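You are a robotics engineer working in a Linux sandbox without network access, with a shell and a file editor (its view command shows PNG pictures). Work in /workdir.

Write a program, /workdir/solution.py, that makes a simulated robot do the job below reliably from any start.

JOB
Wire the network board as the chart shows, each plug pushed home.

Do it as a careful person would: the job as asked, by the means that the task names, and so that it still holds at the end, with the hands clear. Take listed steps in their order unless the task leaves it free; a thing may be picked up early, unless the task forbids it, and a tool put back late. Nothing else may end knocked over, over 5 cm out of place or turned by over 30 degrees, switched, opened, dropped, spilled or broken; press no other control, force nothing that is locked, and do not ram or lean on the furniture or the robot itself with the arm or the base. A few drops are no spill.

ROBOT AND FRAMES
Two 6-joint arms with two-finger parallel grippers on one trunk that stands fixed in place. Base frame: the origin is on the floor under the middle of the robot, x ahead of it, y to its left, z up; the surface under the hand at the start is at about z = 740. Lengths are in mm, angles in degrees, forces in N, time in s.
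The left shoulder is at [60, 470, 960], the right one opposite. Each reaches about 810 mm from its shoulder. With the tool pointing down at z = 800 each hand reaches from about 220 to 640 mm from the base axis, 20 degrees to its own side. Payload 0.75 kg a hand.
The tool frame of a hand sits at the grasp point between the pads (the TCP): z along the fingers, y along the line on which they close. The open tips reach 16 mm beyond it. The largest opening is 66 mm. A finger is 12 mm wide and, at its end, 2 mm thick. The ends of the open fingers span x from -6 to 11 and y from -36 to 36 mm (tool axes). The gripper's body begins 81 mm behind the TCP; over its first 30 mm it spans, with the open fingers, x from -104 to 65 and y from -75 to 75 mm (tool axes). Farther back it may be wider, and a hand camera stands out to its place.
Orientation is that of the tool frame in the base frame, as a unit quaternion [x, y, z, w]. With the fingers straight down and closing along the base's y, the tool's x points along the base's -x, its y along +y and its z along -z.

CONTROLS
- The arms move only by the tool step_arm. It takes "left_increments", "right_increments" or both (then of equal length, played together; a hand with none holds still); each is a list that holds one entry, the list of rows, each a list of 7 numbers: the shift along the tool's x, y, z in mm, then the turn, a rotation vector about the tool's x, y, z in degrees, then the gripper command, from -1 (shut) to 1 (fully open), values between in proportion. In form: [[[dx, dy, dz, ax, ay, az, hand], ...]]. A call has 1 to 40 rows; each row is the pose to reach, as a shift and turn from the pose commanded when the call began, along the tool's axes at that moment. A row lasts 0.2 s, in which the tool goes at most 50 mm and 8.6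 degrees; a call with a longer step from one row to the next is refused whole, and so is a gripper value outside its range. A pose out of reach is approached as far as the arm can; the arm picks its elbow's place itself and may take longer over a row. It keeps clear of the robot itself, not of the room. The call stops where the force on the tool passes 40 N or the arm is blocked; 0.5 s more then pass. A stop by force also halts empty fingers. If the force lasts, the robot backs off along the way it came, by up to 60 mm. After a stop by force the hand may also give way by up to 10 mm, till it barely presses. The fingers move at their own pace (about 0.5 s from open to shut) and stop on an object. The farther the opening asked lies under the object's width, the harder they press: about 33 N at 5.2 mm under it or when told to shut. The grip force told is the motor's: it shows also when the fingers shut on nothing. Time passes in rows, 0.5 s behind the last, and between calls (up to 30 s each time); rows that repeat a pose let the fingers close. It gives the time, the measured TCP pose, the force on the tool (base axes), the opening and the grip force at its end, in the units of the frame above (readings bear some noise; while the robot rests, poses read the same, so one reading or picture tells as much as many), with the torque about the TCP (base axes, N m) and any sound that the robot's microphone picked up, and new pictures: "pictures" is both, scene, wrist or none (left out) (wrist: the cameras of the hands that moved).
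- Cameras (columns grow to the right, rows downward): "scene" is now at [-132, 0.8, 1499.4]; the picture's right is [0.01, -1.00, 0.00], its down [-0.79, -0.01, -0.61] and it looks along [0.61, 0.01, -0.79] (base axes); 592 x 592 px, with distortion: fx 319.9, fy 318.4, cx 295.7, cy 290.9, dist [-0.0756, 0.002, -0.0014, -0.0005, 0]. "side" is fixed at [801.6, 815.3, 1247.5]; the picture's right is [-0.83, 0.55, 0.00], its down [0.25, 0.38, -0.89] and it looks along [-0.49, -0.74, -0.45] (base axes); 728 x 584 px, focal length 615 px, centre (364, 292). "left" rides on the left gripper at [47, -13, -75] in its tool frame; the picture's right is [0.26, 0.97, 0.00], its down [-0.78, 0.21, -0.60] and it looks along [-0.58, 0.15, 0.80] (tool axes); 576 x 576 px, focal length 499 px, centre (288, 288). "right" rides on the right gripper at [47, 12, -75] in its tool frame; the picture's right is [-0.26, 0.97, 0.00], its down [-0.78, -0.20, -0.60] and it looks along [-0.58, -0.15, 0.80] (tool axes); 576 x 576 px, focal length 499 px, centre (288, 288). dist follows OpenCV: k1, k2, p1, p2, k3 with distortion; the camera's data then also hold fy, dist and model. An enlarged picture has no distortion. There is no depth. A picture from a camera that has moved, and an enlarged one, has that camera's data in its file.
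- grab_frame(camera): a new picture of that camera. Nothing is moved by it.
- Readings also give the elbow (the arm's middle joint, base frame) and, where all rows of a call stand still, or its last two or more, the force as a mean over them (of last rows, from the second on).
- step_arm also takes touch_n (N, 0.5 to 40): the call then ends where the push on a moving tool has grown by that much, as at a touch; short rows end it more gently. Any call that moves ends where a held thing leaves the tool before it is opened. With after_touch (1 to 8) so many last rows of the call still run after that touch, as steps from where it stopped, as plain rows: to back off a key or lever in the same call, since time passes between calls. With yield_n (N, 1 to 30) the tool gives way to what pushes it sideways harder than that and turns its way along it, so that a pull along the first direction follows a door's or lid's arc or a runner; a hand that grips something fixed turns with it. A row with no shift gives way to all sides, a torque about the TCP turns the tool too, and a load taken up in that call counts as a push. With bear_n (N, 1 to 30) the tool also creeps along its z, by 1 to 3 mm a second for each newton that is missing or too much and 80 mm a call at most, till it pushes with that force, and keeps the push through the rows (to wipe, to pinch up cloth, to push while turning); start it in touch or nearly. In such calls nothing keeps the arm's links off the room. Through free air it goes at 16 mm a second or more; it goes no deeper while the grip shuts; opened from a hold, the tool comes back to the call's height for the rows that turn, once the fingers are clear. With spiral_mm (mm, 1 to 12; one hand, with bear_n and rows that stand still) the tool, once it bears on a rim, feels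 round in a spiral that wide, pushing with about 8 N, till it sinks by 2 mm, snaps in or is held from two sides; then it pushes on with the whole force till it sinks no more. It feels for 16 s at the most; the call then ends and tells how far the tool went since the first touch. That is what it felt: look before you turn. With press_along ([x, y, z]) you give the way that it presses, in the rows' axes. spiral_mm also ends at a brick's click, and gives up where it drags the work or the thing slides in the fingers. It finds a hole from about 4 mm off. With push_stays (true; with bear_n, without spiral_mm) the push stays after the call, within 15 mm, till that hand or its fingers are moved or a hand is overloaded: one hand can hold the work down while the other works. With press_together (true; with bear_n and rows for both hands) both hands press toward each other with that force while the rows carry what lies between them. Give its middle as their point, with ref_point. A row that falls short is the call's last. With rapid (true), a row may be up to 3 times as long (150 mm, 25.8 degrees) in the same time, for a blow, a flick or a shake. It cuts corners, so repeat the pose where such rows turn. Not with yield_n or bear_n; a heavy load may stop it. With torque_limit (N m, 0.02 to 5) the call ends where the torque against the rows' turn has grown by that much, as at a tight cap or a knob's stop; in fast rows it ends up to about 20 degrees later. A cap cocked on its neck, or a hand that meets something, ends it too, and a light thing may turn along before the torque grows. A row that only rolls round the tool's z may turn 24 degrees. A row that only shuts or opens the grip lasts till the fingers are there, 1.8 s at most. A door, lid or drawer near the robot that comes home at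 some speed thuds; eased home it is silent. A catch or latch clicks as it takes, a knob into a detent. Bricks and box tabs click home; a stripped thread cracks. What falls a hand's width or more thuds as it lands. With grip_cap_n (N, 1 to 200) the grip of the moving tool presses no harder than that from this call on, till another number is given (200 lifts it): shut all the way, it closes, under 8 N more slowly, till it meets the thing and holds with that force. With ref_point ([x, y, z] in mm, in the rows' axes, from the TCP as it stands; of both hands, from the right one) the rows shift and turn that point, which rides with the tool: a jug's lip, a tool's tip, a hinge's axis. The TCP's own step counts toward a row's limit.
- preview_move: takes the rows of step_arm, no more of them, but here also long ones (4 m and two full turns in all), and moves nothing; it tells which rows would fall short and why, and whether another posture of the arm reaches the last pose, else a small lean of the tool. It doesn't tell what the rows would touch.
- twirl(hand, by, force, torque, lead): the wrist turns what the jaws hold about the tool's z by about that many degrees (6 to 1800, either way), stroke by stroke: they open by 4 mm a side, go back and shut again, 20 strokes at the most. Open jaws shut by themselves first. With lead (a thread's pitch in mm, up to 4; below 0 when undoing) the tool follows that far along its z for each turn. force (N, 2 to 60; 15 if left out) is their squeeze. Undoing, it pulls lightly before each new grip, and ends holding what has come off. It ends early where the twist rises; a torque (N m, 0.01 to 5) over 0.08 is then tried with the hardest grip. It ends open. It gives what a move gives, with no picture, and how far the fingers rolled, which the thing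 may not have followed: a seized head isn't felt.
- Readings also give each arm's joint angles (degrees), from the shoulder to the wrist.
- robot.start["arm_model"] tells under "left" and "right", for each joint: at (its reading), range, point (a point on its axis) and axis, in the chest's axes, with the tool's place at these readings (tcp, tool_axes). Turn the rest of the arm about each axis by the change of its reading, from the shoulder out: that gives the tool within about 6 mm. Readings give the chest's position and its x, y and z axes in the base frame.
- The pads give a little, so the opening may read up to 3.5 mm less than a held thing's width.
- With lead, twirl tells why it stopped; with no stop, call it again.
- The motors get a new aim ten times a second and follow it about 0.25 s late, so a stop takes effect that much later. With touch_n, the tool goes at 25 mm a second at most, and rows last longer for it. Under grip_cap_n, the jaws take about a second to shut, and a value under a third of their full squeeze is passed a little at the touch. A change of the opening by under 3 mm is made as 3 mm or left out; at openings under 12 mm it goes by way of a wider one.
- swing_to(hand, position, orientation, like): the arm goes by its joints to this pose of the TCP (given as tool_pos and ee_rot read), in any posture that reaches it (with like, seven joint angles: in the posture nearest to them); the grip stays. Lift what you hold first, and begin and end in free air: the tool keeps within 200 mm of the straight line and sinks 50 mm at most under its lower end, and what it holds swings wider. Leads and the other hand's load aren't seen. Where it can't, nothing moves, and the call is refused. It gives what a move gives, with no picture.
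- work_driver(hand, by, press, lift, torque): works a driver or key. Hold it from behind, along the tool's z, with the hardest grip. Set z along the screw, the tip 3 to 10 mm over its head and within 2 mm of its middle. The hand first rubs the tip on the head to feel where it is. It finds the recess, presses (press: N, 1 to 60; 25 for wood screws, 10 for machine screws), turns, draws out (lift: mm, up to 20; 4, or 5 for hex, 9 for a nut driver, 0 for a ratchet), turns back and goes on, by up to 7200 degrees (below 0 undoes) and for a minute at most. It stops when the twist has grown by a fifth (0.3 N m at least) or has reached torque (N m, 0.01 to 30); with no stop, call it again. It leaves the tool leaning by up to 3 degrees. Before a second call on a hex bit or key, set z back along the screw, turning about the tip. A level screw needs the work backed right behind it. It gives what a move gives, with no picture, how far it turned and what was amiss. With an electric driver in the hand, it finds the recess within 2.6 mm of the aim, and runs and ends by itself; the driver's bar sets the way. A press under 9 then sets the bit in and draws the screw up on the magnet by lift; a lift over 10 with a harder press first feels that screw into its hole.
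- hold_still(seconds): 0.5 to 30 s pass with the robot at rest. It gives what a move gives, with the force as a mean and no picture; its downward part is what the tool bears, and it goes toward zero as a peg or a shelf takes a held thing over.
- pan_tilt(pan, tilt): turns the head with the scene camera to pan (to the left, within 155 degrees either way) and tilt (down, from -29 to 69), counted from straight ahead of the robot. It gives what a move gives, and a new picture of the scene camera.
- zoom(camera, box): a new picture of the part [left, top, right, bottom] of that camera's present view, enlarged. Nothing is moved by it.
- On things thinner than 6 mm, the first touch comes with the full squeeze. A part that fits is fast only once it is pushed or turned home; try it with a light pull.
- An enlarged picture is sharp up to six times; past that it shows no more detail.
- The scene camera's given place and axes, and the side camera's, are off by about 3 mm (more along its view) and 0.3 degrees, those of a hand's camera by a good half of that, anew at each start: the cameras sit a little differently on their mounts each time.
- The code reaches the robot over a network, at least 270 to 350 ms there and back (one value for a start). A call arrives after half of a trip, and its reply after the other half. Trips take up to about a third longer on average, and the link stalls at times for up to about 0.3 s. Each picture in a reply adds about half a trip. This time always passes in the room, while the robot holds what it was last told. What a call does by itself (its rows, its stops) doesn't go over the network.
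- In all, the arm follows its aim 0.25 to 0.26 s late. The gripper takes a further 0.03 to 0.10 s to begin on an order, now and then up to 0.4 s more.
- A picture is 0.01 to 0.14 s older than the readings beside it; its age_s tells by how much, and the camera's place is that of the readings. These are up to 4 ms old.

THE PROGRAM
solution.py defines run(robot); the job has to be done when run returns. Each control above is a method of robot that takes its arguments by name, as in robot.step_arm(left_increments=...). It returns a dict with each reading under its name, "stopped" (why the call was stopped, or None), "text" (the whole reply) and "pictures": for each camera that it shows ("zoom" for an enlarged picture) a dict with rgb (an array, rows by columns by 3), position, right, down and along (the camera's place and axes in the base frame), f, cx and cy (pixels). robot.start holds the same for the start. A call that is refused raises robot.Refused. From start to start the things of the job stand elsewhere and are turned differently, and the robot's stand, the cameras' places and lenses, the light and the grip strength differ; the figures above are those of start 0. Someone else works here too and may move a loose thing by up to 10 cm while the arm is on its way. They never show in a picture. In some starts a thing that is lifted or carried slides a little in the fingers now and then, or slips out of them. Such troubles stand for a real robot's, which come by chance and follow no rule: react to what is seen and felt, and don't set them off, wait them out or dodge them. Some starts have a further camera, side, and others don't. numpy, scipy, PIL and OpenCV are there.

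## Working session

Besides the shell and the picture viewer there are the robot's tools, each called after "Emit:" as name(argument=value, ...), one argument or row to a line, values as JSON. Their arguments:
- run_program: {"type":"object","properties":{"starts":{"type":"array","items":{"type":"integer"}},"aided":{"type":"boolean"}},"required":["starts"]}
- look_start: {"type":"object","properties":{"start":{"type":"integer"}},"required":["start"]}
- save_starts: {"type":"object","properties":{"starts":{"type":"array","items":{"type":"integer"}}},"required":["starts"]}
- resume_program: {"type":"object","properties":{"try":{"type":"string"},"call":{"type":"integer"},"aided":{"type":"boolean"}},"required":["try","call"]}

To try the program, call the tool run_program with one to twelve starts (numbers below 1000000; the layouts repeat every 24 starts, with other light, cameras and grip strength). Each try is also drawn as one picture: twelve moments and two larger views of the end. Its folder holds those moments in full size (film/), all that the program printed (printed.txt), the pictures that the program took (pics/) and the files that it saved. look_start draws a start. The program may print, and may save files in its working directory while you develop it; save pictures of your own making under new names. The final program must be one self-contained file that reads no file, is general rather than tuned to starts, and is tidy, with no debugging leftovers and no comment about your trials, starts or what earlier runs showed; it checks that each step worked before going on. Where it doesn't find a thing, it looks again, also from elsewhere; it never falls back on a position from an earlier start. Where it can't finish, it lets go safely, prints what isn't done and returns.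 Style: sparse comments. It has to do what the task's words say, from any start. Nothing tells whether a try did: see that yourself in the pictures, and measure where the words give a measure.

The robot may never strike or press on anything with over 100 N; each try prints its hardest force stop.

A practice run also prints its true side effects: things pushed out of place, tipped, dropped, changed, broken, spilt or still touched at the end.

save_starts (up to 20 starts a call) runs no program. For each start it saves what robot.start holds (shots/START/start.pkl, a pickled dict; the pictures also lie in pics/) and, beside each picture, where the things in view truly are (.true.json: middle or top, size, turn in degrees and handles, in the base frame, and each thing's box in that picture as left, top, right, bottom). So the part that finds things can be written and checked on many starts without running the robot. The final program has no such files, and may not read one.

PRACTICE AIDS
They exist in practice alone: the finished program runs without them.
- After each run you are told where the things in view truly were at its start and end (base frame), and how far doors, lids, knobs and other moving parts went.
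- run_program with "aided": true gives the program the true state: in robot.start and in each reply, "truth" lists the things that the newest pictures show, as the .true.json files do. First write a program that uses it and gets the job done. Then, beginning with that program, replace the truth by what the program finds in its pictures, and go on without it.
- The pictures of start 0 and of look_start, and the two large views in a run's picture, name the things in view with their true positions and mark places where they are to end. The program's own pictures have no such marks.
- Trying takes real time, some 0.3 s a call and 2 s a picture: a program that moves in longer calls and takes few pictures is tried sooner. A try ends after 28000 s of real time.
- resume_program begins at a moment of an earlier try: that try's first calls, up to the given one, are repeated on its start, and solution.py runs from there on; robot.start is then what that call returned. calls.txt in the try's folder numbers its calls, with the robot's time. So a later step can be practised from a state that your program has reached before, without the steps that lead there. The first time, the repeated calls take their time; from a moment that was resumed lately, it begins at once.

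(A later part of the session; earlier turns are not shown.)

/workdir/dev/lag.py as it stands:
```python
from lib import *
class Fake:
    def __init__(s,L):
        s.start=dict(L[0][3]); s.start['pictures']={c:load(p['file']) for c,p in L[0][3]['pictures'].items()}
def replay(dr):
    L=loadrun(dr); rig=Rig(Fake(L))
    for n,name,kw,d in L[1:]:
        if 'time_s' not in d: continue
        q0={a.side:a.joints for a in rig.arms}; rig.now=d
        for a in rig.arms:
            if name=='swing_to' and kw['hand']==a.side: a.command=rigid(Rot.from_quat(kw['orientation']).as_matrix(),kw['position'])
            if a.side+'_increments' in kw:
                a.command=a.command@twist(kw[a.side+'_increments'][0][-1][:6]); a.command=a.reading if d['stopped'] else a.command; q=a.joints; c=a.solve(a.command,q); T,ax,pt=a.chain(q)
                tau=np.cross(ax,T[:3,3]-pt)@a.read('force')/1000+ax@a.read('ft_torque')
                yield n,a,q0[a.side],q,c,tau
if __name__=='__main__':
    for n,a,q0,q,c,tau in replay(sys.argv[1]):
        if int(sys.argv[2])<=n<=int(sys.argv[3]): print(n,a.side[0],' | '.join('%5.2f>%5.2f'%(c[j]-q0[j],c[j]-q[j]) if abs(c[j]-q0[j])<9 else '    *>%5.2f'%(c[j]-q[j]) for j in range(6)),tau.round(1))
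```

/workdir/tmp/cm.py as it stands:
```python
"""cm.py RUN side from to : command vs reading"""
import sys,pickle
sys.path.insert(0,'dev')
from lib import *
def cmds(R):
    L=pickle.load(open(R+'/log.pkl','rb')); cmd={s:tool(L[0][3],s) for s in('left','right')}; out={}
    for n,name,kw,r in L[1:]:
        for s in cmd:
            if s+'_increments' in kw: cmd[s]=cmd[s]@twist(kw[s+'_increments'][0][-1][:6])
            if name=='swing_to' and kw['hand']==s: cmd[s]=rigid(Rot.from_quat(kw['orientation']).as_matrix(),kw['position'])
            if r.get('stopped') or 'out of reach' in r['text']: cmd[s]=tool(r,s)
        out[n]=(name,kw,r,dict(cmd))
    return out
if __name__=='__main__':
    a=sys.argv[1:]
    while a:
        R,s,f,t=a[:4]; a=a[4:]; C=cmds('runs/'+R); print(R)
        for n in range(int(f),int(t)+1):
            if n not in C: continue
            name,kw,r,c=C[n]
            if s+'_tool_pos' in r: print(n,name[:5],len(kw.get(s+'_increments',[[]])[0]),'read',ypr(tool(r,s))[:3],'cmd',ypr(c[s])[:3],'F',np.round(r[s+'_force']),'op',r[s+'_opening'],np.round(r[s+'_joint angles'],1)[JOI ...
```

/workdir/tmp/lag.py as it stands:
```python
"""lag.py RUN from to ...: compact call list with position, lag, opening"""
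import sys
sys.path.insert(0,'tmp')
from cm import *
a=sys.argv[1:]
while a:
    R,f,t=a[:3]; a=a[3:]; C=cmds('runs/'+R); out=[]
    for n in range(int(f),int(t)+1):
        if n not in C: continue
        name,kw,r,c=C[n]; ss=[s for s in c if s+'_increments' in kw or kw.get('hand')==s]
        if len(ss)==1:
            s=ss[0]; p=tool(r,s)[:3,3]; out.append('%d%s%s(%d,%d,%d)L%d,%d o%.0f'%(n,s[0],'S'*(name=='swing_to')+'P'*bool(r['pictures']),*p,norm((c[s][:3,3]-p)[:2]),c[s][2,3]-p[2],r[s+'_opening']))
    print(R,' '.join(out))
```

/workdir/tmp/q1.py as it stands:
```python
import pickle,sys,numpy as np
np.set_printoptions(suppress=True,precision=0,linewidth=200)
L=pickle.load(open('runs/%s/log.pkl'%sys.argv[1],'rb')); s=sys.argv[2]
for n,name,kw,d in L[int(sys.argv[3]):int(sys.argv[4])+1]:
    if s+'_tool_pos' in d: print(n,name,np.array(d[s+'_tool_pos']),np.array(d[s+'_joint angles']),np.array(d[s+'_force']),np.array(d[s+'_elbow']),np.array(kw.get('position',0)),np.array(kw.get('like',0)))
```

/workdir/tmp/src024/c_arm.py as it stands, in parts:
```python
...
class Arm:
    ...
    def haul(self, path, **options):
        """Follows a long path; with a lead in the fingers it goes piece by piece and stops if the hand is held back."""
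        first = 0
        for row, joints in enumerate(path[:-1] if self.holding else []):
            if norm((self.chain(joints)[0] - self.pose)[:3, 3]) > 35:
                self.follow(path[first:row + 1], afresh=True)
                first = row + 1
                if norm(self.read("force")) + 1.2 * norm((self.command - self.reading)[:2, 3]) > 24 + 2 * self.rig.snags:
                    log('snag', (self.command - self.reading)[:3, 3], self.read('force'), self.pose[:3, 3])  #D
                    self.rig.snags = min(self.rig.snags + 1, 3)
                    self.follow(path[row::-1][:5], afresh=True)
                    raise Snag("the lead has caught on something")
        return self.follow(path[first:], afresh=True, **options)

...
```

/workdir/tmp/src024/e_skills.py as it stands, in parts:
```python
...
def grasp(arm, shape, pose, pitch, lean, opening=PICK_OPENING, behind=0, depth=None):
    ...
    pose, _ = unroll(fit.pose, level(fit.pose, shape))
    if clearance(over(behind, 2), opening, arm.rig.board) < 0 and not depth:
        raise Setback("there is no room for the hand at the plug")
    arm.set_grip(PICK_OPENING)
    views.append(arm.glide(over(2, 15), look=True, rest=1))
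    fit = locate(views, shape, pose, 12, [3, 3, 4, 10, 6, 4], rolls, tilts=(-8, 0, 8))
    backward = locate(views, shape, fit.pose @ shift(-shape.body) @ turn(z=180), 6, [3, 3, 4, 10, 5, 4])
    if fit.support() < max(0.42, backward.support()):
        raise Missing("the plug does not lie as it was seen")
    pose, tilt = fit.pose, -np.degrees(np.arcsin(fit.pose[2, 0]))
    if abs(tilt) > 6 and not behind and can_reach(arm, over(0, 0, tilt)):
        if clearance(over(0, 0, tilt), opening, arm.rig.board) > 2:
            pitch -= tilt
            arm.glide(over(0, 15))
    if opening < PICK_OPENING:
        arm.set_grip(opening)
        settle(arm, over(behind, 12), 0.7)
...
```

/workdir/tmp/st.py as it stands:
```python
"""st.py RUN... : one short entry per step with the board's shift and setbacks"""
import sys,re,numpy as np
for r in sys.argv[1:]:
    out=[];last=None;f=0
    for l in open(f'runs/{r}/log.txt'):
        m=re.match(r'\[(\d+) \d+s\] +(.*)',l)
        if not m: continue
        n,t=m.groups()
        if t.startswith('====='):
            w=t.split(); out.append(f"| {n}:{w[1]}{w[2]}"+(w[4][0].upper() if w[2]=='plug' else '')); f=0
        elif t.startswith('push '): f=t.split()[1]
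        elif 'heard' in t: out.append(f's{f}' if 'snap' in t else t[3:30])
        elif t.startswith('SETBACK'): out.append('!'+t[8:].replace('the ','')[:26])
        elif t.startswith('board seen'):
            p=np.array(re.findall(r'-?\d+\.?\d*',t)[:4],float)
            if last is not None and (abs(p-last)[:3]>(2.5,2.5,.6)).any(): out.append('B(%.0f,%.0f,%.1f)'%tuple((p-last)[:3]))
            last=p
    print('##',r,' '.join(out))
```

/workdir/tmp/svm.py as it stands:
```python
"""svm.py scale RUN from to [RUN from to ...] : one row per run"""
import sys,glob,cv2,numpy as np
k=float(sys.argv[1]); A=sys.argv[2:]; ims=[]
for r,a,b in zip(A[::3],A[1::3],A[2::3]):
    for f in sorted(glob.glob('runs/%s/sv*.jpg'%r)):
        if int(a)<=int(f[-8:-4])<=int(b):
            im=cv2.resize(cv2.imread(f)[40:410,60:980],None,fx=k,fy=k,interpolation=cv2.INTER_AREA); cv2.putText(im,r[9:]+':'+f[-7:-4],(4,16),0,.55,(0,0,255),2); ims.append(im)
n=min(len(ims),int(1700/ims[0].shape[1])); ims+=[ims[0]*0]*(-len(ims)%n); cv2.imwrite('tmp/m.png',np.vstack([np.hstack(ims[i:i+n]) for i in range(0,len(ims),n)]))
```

```bash
cd /workdir
python tmp/st.py $(ls runs | grep ^024) | sed -E 's/(\| [0-9]+:[0-9]+look ){3}/|3looks /g; s/plug does not lie as it wa/notlie/g; s/fingers missed cable/missed/g; s/lead has caught on somethi/snag/g' | cut -c1-900
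```

```text
## 024_start100 | 17:6plugR s12 | 58:0tow | 85:0plugL s12 | 127:7plugR s12 | 167:3tow | 190:3plugL s12 | 231:10plugR s12 | 273:8plugR s14 | 314:11tow |3looks | 397:5plugL s8 | 434:5look | 447:11drag | 471:11plugR !fingers do not hold plug's | 488:11pull !notlie | 497:5look | 510:11plugR s12 | 580:9tow | 624:4plugL s12 | 666:9plugR s14 | 709:2plugL s12 | 785:1plugL s14
## 024_start102 | 17:6plugR s16 | 61:0tow | 95:0plugL s14 | 137:7plugR s14 | 178:3tow | 208:3plugL s14 | 248:10plugR s12 | 289:8plugR s8 | 327:11tow heard: thud |3looks | 408:5plugL !notlie |3looks | 455:5plugL !there is no room for hand  | 463:2plugL s12 | 531:1plugL s14
## 024_start103 | 17:6plugR s12 | 58:0tow | 94:0plugL s8 | 132:7plugR s12 | 171:3plugR s8 | 214:10plugR s8 | 257:8look | 270:8plugR s14 | 311:11tow | 354:5look | 367:5plugR s12 | 408:5look | 421:11drag | 441:5look | 454:5look | 467:11drag |3looks | 524:11drag |3looks | 583:11drag |3looks | 641:11drag |3looks | 697:11drag |3looks | 754:11drag |3looks | 811:11drag |3looks | 869:11drag |3looks | 927:11drag |3looks | 984:11drag |3looks | 1042:11drag |3looks | 1099:11drag |3looks | 1156:11drag |3looks | 1213:11drag | 1232:5look | 1245:5look
## 024_start104 | 17:0tow | 43:6plugR s8 | 84:0plugL s12 | 128:7plugR s8 | 168:3tow | 191:3plugL s12 | 233:10plugR s12 | 272:8plugR s12 | 312:11tow | 356:5look | 369:5look | 381:5plugL s14 | 425:5look | 438:11drag !missed | 450:5look | 463:11drag !missed | 475:5look | 488:11drag |3looks | 548:11drag !missed | 561:11drag B(-78,-110,18.6) | 582:11plugR !there is no room for hand  | 590:11plugR !notlie | 599:5look | 612:11tow !plug is not where it was s | 620:5look B(-3,-1,-0.9) | 632:11tow !plug is not where it was s | 640:11plugR !notlie | 649:11pull !plug is not where it was s | 659:11pull !there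 is no room for hand 
## 024_start106 | 17:6plugR s12 | 63:0pull | 94:0plugL s8 | 138:7plugR s8 | 177:3tow | 203:3plugL s12 | 242:8plugR s8 | 284:10plugR s18 | 329:11tow | 376:5plugL s12 | 439:11plugR s12 | 508:9tow | 551:4plugL s14 | 615:9plugR B(9,-3,1.8) | 689:9push s12 | 715:2plugL s12 | 795:1plugL s14
## 024_start107 | 17:6plugR s12 | 59:0tow | 86:0plugL s12 | 126:7plugR s8 | 165:3tow | 193:3plugL s12 | 234:10plugR s12 | 274:8plugR s8 | 312:11tow heard: thud, thud, thud |3looks | 395:9tow | 438:4plugL s12 | 500:9plugR s12 | 566:2plugL s12 | 642:1pull !stopped in row 8 (left han | 651:1drag !missed | 663:1pull | 694:1plugL s14
## 024_start108 | 17:6plugR s12 | 59:0tow | 84:0plugL s12 | 128:7plugR s12 | 171:3tow | 197:3plugL s8 | 234:10plugR !snag | 256:10drag | 279:8look | 292:10plugR s12 | 335:8look | 348:8tow | 368:8plugR s12 | 410:5look | 423:11tow | 464:5plugL s14 | 548:5look | 561:11tow | 588:11plugR s14 | 637:4plugL !left arm cannot reach [303 | 642:4pull !missed | 657:4plugL s14 | 712:9plugR !snag B(-5,-12,1.1) | 768:9drag | 788:9plugR s12 | 854:2plugL s8 | 930:1plugL s14
## 024_start114 | 17:6plugR s12 | 59:0tow | 85:0plugL s12 | 128:7plugR s12 | 169:3tow | 192:3plugL s12 | 233:10plugR s18 | 278:8look | 291:8plugR s8 | 333:11tow |3looks | 415:5plugL s12 | 456:5look | 469:11drag !missed | 481:5look | 494:11drag | 514:5look | 527:11pull !a pose was out of reach !a pose was out of reach | 547:11pull !there is no room for hand  | 557:5look | 570:11plugR !notlie | 579:5look | 592:11plugR !notlie | 601:11drag | 625:11plugR s16 | 681:4plugL !fingers do not hold plug's | 698:4pull | 737:4plugL s8 | 798:9tow | 822:9plugR s14 | 887:2plugL s14 | 965:1plugL s14
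## 024_start117 | 17:6plugR !stopped in row 5 (right ha | 31:0tow | 60:0plugL s12 | 100:6plugR s12 | 139:7plugR s14 | 179:3plugR s8 | 221:10plugR s8 B(-3,-0,2.4) | 265:8look B(-2,0,-1.1) | 278:8plugR !a pose was out of reach | 287:8drag | 314:8plugR !there is no room for hand  | 327:8tow !notlie | 336:8pull | 365:8plugR s12 | 406:9tow | 448:4plugL s12 | 509:9plugR s14 | 578:5look | 591:11tow | 635:5look | 648:5look | 660:5plugR s12 | 699:5look | 712:11drag !missed | 725:5look | 737:11drag !missed | 750:5look | 762:11drag !missed | 776:11drag !missed | 790:11drag !missed | 803:11drag !missed
## 024_start118 | 17:6tow !stopped in row 1 (right ha | 30:0tow | 59:0plugL s12 | 104:6plugL s8 | 150:3tow | 178:7plugR s12 | 218:3plugL s12 | 260:8plugR s16 | 303:10plugR s14 | 350:9tow | 393:4plugL s12 | 463:9plugR s8 | 524:5look | 537:11tow !snag B(-36,25,1.5) | 564:11drag !snag B(-7,-2,1.2) | 583:11drag | 608:5plugL !notlie | 617:5plugL !snag !snag B(-16,-3,2.1) | 646:5drag !missed | 658:5tow !notlie | 667:5pull !notlie | 676:5look | 689:5look | 702:5pull !notlie
## 024_start97 | 17:6plugR s14 | 58:0tow | 83:0plugL s8 | 125:7plugR s8 | 166:3pull | 196:3plugL s12 | 235:10plugR s8 | 274:8plugR s12 | 315:11tow | 358:5look | 371:5look | 383:5plugL s16 | 427:5look | 440:11drag B(-5,1,0.1) | 460:5look | 473:5look | 485:11drag | 510:11plugR s12 | 577:9tow heard: thud | 622:4plugL s14 | 688:9pull !missed | 704:9drag !snag B(-39,3,1.8) | 723:9drag | 745:9plugR s12 | 802:2plugL s12 B(3,-4,0.3) | 880:1plugL s14
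## 024_start99 | 17:6plugR s8 | 60:0tow | 92:0plugL s14 | 134:7plugR s12 | 175:3tow | 198:3plugL s8 | 238:10plugR s12 | 279:8plugR s8 | 321:11tow heard: thud, thud |3looks | 403:5plugL s12 | 446:5look | 459:11drag !missed | 471:5look | 484:11drag |3looks | 546:11drag |3looks | 605:11drag !missed | 617:11drag !board is not seen !board is not seen B(-11,-103,-7.1) !board is not seen B(53,83,1.8) !board is not seen B(-0,54,1.7) !board is not seen B(-41,-36,3.8) !board is not seen B(-14,16,-8.7) !board is not seen B(38,-271,1.8) !board is not seen
```

```bash
cd /workdir && python tmp/svm.py .45 024_start100 314 372 024_start103 311 367 024_start104 312 369 024_start97 315 371 024_start106 329 615 024_start107 312 438 024_start100 580 666 024_start114 333 390; tmp/rg 024_start107 312 356 "rest at|heard|snag|shut"; python tmp/q1.py 024_start107 left 318 350 | cut -c1-90
```

```text
[312] rest at [308 -165 747 -75 0 0.]
[318] shut 11.9 [1.2 -2.2 -1.1 0.2 0.1 0.3] [285.2 353.9 747.2 88.4 -1.4 0.8]
[350] >> heard: thud, thud, thud
318 step_arm [286. 334. 759.] [ 46.  27.   0. 126. -26.  52. 159.] [-1.  0.  0.] [ 190.  3
319 step_arm [288. 331. 809.] [ 46.  18.   0. 126. -24.  59. 154.] [-1.  2. -4.] [ 162.  3
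320 step_arm [289. 329. 828.] [ 46.  14.   0. 126. -23.  61. 153.] [-1.  0. -4.] [ 151.  3
321 step_arm [301. 355. 870.] [ 42.   6.   0. 127. -24.  66. 146.] [ 3. -3. -2.] [ 127.  4
322 step_arm [306. 379. 903.] [ 37.  -0.   0. 127. -24.  70. 139.] [-0.  0. -3.] [ 106.  4
323 step_arm [315. 404. 942.] [ 32.  -6.   0. 125. -25.  75. 132.] [-0. -1. -4.] [  83.  4
324 step_arm [324. 428. 978.] [ 27. -10.   0. 121. -25.  80. 124.] [ 0. -0. -3.] [  66.  4
325 step_arm [ 330.  451. 1008.] [ 22. -12.   0. 118. -25.  83. 118.] [ 0. -1. -4.] [  54.
326 step_arm [ 337.  471. 1034.] [ 18. -14.   0. 114. -26.  86. 113.] [ 0. -1. -3.] [  47.
327 step_arm [ 334.  426. 1032.] [ 25. -15.   0. 114. -23.  84. 104.] [ 5. -1.  2.] [  42.
328 step_arm [ 328.  383. 1025.] [ 32. -14.   0. 114. -21.  83.  96.] [-2.  2. -3.] [  49.
329 step_arm [ 327.  346. 1023.] [ 38. -12.   0. 112. -19.  82.  89.] [-3.  2. -3.] [  59.
330 step_arm [ 324.  306. 1021.] [ 43.  -8.   0. 109. -18.  81.  81.] [-4.  4. -3.] [  70.
331 step_arm [ 321.  260. 1017.] [ 48.  -4.   0. 105. -16.  80.  72.] [-4.  3. -2.] [  84.
332 step_arm [ 318.  211. 1013.] [ 52.   0.   0. 100. -13.  79.  64.] [-2.  5. -2.] [  98.
333 step_arm [ 316.  162. 1008.] [ 56.   6.   0.  93. -11.  78.  55.] [-3.  4. -2.] [ 111.
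334 step_arm [ 315.  115. 1005.] [58. 12.  0. 86. -9. 76. 45.] [-4.  6. -2.] [ 122.  370. 
335 step_arm [ 314.   65. 1000.] [60. 18.  0. 78. -6. 75. 36.] [-3.  7. -3.] [ 133.  341. 
336 step_arm [309.  22. 996.] [63. 23.  0. 72. -4. 73. 28.] [-4.  6. -2.] [ 139.  318. 121
337 step_arm [309. -18. 991.] [64. 28.  0. 64. -2. 72. 20.] [-5.  7. -2.] [ 146.  295. 119
338 step_arm [308. -58. 989.] [65. 34.  0. 55. -0. 71. 12.] [-3.  5. -0.] [ 152.  273. 117
339 step_arm [ 305. -103.  985.] [66. 42.  0. 44.  2. 71.  4.] [-2.  5. -1.] [ 158.  247. 
340 step_arm [ 304. -139.  981.] [67. 48.  0. 34.  3. 69. -4.] [-5. 13. -3.] [ 162.  228. 
341 step_arm [ 304. -147.  931.] [67. 51.  0. 39.  4. 62. -6.] [  6. -15.   1.] [ 164.  22
342 step_arm [ 305. -149.  882.] [67. 52.  0. 46.  5. 54. -7.] [-0. -2.  2.] [ 166.  218. 
343 step_arm [ 304. -148.  838.] [67. 54.  0. 50.  5. 47. -8.] [-1. -0.  2.] [ 168.  213. 
344 step_arm [ 306. -148.  801.] [67. 57.  0. 53.  6. 41. -8.] [ 1. -1.  2.] [ 170.  208. 
345 step_arm [ 306. -149.  777.] [67. 59.  0. 53.  6. 38. -9.] [ 1. -1.  2.] [ 172.  204. 
346 step_arm [ 305. -148.  760.] [67. 61.  0. 53.  7. 37. -9.] [-4. 10.  2.] [ 173.  202. 
347 step_arm [ 303. -148.  761.] [67. 61.  0. 52.  7. 37. -9.] [-2.  6.  0.] [ 173.  201. 
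348 step_arm [ 303. -149.  762.] [ 67.  61.   0.  52.   7.  38. -10.] [-3.  6. -0.] [ 173.
349 step_arm [ 304. -146.  813.] [67. 56.  0. 52.  5. 44. -8.] [ 2. -4. -4.] [ 169.  211. 
350 step_arm [ 304. -142.  855.] [67. 52.  0. 51.  4. 49. -8.] [ 1. -3. -3.] [ 165.  218. 
```

View /workdir/tmp/m.png

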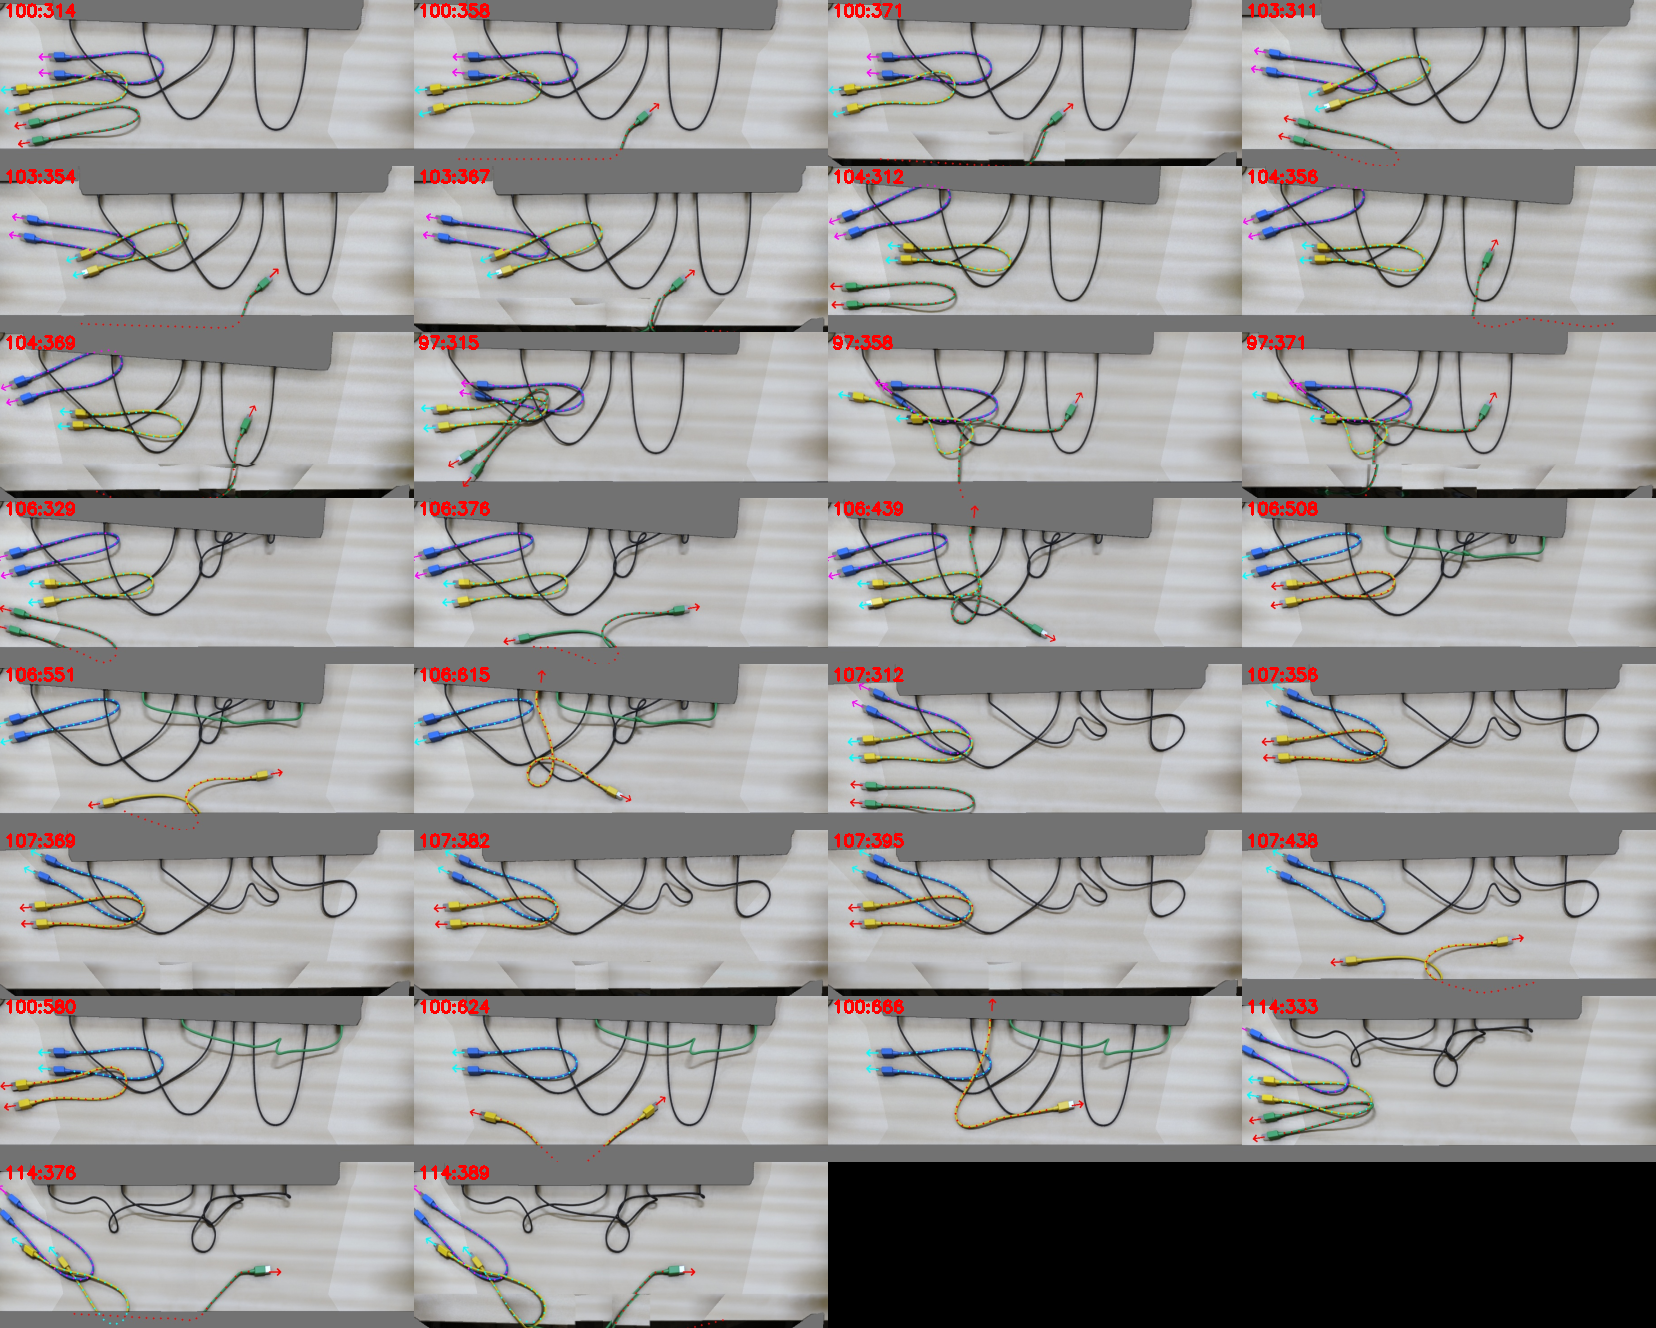

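```bash
cd /workdir
tmp/rg 024_start103 421 530 "rest at|cable|=====|survey" 150; python tmp/q1.py 024_start103 right 422 434 | cut -c1-90; for a in "024_start104 561 576" "024_start99 617 636" "024_start97 704 716" "024_start118 543 556"; do echo $a; python tmp/lag.py $a; done
```

```text
[421] survey [0, 3, 5, 6, 7, 8, 10] [] blu c-1 398,371,80 439,366,80 | yel c-3 365,245,110 328,230,105 | gre c18 #5
[421] ===== 11 drag -2 0 None ['right']
[421] rest at [272 45 747 110 0 0.]
[425] cable 3.5
[441] survey [0, 3, 5, 6, 7, 8, 10] [] blu c-2 398,371,80 439,366,80 | yel c-3 365,245,110 325,230,110 | gre c12 #5
[441] ===== 5 look -5 0 None None
[454] survey [0, 3, 5, 6, 7, 8, 10] [] blu c-2 398,371,80 439,366,80 | yel c-4 365,245,110 325,230,110 | gre c18 #5
[454] ===== 5 look -5 1 None None
[467] survey [0, 3, 5, 6, 7, 8, 10] [] blu c0 399,372,80 439,365,80 | yel c-2 365,246,110 328,229,105 | gre c19 #5
[467] ===== 11 drag -2 1 None ['right']
[467] rest at [284 45 747 110 0 0.]
[471] cable 2.6
[485] survey [0, 3, 5, 6, 7, 8, 10] [] blu c-1 398,371,80 438,365,80 | yel c-3 364,246,110 325,229,110 | gre c13 #5
[485] ===== 5 look -5 0 None None
[498] survey [0, 3, 5, 6, 7, 8, 10] [] blu c-1 398,371,80 438,364,80 | yel c-3 364,246,110 325,229,110 | gre c16 #5
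[498] ===== 5 look -5 1 None None
[511] survey [0, 3, 5, 6, 7, 8, 10] [] blu c-1 399,372,80 439,365,80 | yel c-3 365,246,110 326,228,110 | gre c18 #5
[511] ===== 5 look -5 2 None None
[524] survey [0, 3, 5, 6, 7, 8, 10] [] blu c-0 398,372,80 438,365,80 | yel c-2 364,245,110 325,228,110 | gre c17 #5
[524] ===== 11 drag -2 2 None ['right']
[524] rest at [284 45 747 110 0 0.]
[528] cable 2.9
423 step_arm [221. -60. 760.] [  55.   38.    0.  102.   43.   48. -122.] [ 1. -1.  2.] [ 
424 step_arm [221. -60. 760.] [  55.   38.    0.  102.   43.   48. -122.] [2. 2. 1.] [ 191
425 step_arm [235. -72. 797.] [  53.   33.    0.  102.   39.   53. -120.] [ 1.  1. -3.] [ 
426 step_arm [234. -74. 828.] [  53.   28.    0.  102.   37.   56. -116.] [-0. -1. -4.] [ 
427 step_arm [275. -53. 832.] [ 51.  28.   0. 101.  39.  47. -99.] [-3. -4.  1.] [ 182. -3
428 step_arm [304. -39. 837.] [ 50.  29.   0. 100.  41.  41. -88.] [-4. -4.  1.] [ 185. -3
429 step_arm [307. -39. 787.] [ 50.  35.   0. 100.  47.  36. -95.] [-0.  1.  1.] [ 202. -2
430 step_arm [308. -39. 777.] [ 50.  36.   0. 100.  48.  35. -96.] [-2. -2.  2.] [ 205. -2
431 step_arm [308. -39. 764.] [ 50.  38.   0.  99.  49.  34. -98.] [-3. -4.  4.] [ 209. -2
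432 step_arm [310. -36. 764.] [ 50.  39.   0.  99.  49.  34. -98.] [-4. -4.  3.] [ 210. -2
433 step_arm [312. -36. 764.] [ 50.  39.   0.  99.  49.  34. -98.] [-2. -4.  1.] [ 210. -2
434 step_arm [307. -40. 818.] [ 50.  31.   0.  99.  42.  40. -89.] [-0. -0. -4.] [ 193. -3
435 step_arm [303. -42. 862.] [ 50.  26.   0.  98.  38.  46. -84.] [ 0. -1. -3.] [ 179. -3
024_start104 561 576
024_start104 562r(240,-48,870)L3,-1 o28 563r(233,-14,773)L4,-4 o28 564r(233,-14,760)L0,0 o28 565r(234,-14,760)L0,0 o1 566r(252,-4,799)L3,-2 o1 567r(252,-5,824)L3,12 o1 568r(285,-20,822)L1,8 o1 569r(321,-34,824)L4,10 o1 570r(350,-43,825)L2,12 o1 571r(367,-53,784)L3,-5 o1 572r(371,-55,776)L4,-5 o1 573r(371,-57,764)L3,-6 o1 574r(368,-52,762)L5,-4 o26 575r(364,-44,809)L5,17 o26 576r(360,-43,848)L3,23 o27
024_start99 617 636
024_start99 618r(230,45,853)L7,4 o28 619r(230,49,768)L5,1 o28 620r(230,48,765)L0,0 o28 621r(229,48,763)L0,1 o2 622r(235,47,804)L6,9 o2 623r(236,46,831)L3,8 o2 624r(269,29,835)L2,-5 o2 625r(307,12,836)L3,-5 o2 626r(340,-2,810)L3,-9 o2 627r(336,0,779)L4,-9 o2 628r(337,0,765)L2,-8 o2 629r(337,0,762)L3,-4 o5 630r(337,0,818)L1,9 o5 631r(342,1,858)L4,14 o5 632r(317,-423,999)L1,1 o28
024_start97 704 716
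024_start97 705l(447,125,771)L3,-6 o28 706l(446,125,758)L0,0 o28 707l(445,124,759)L1,0 o3 708l(442,132,791)L13,15 o3 709l(438,137,808)L8,26 o3 710l(430,125,805)L29,5 o3 711l(430,130,806)L10,5 o3 712l(427,133,811)L7,23 o3 713l(441,114,783)L15,-12 o3 714l(440,116,775)L25,-22 o3 715l(442,109,773)L31,-21 o26 716l(445,115,827)L6,12 o28
024_start118 543 556
024_start118 543l(443,172,768)L2,-5 o28 544l(443,169,769)L3,-5 o28 545l(443,169,769)L2,-5 o14 546lP(450,195,809)L4,3 o14 547l(453,194,824)L1,9 o14 548l(443,219,854)L7,14 o14 549l(453,195,829)L2,-5 o14 550l(434,158,829)L4,-2 o14 551l(427,131,828)L26,0 o14 552l(439,169,828)L1,4 o14 553l(445,170,788)L4,-7 o13 554l(442,167,775)L1,-5 o13 555l(442,168,773)L4,-5 o13 556l(441,168,774)L5,-5 o28
```

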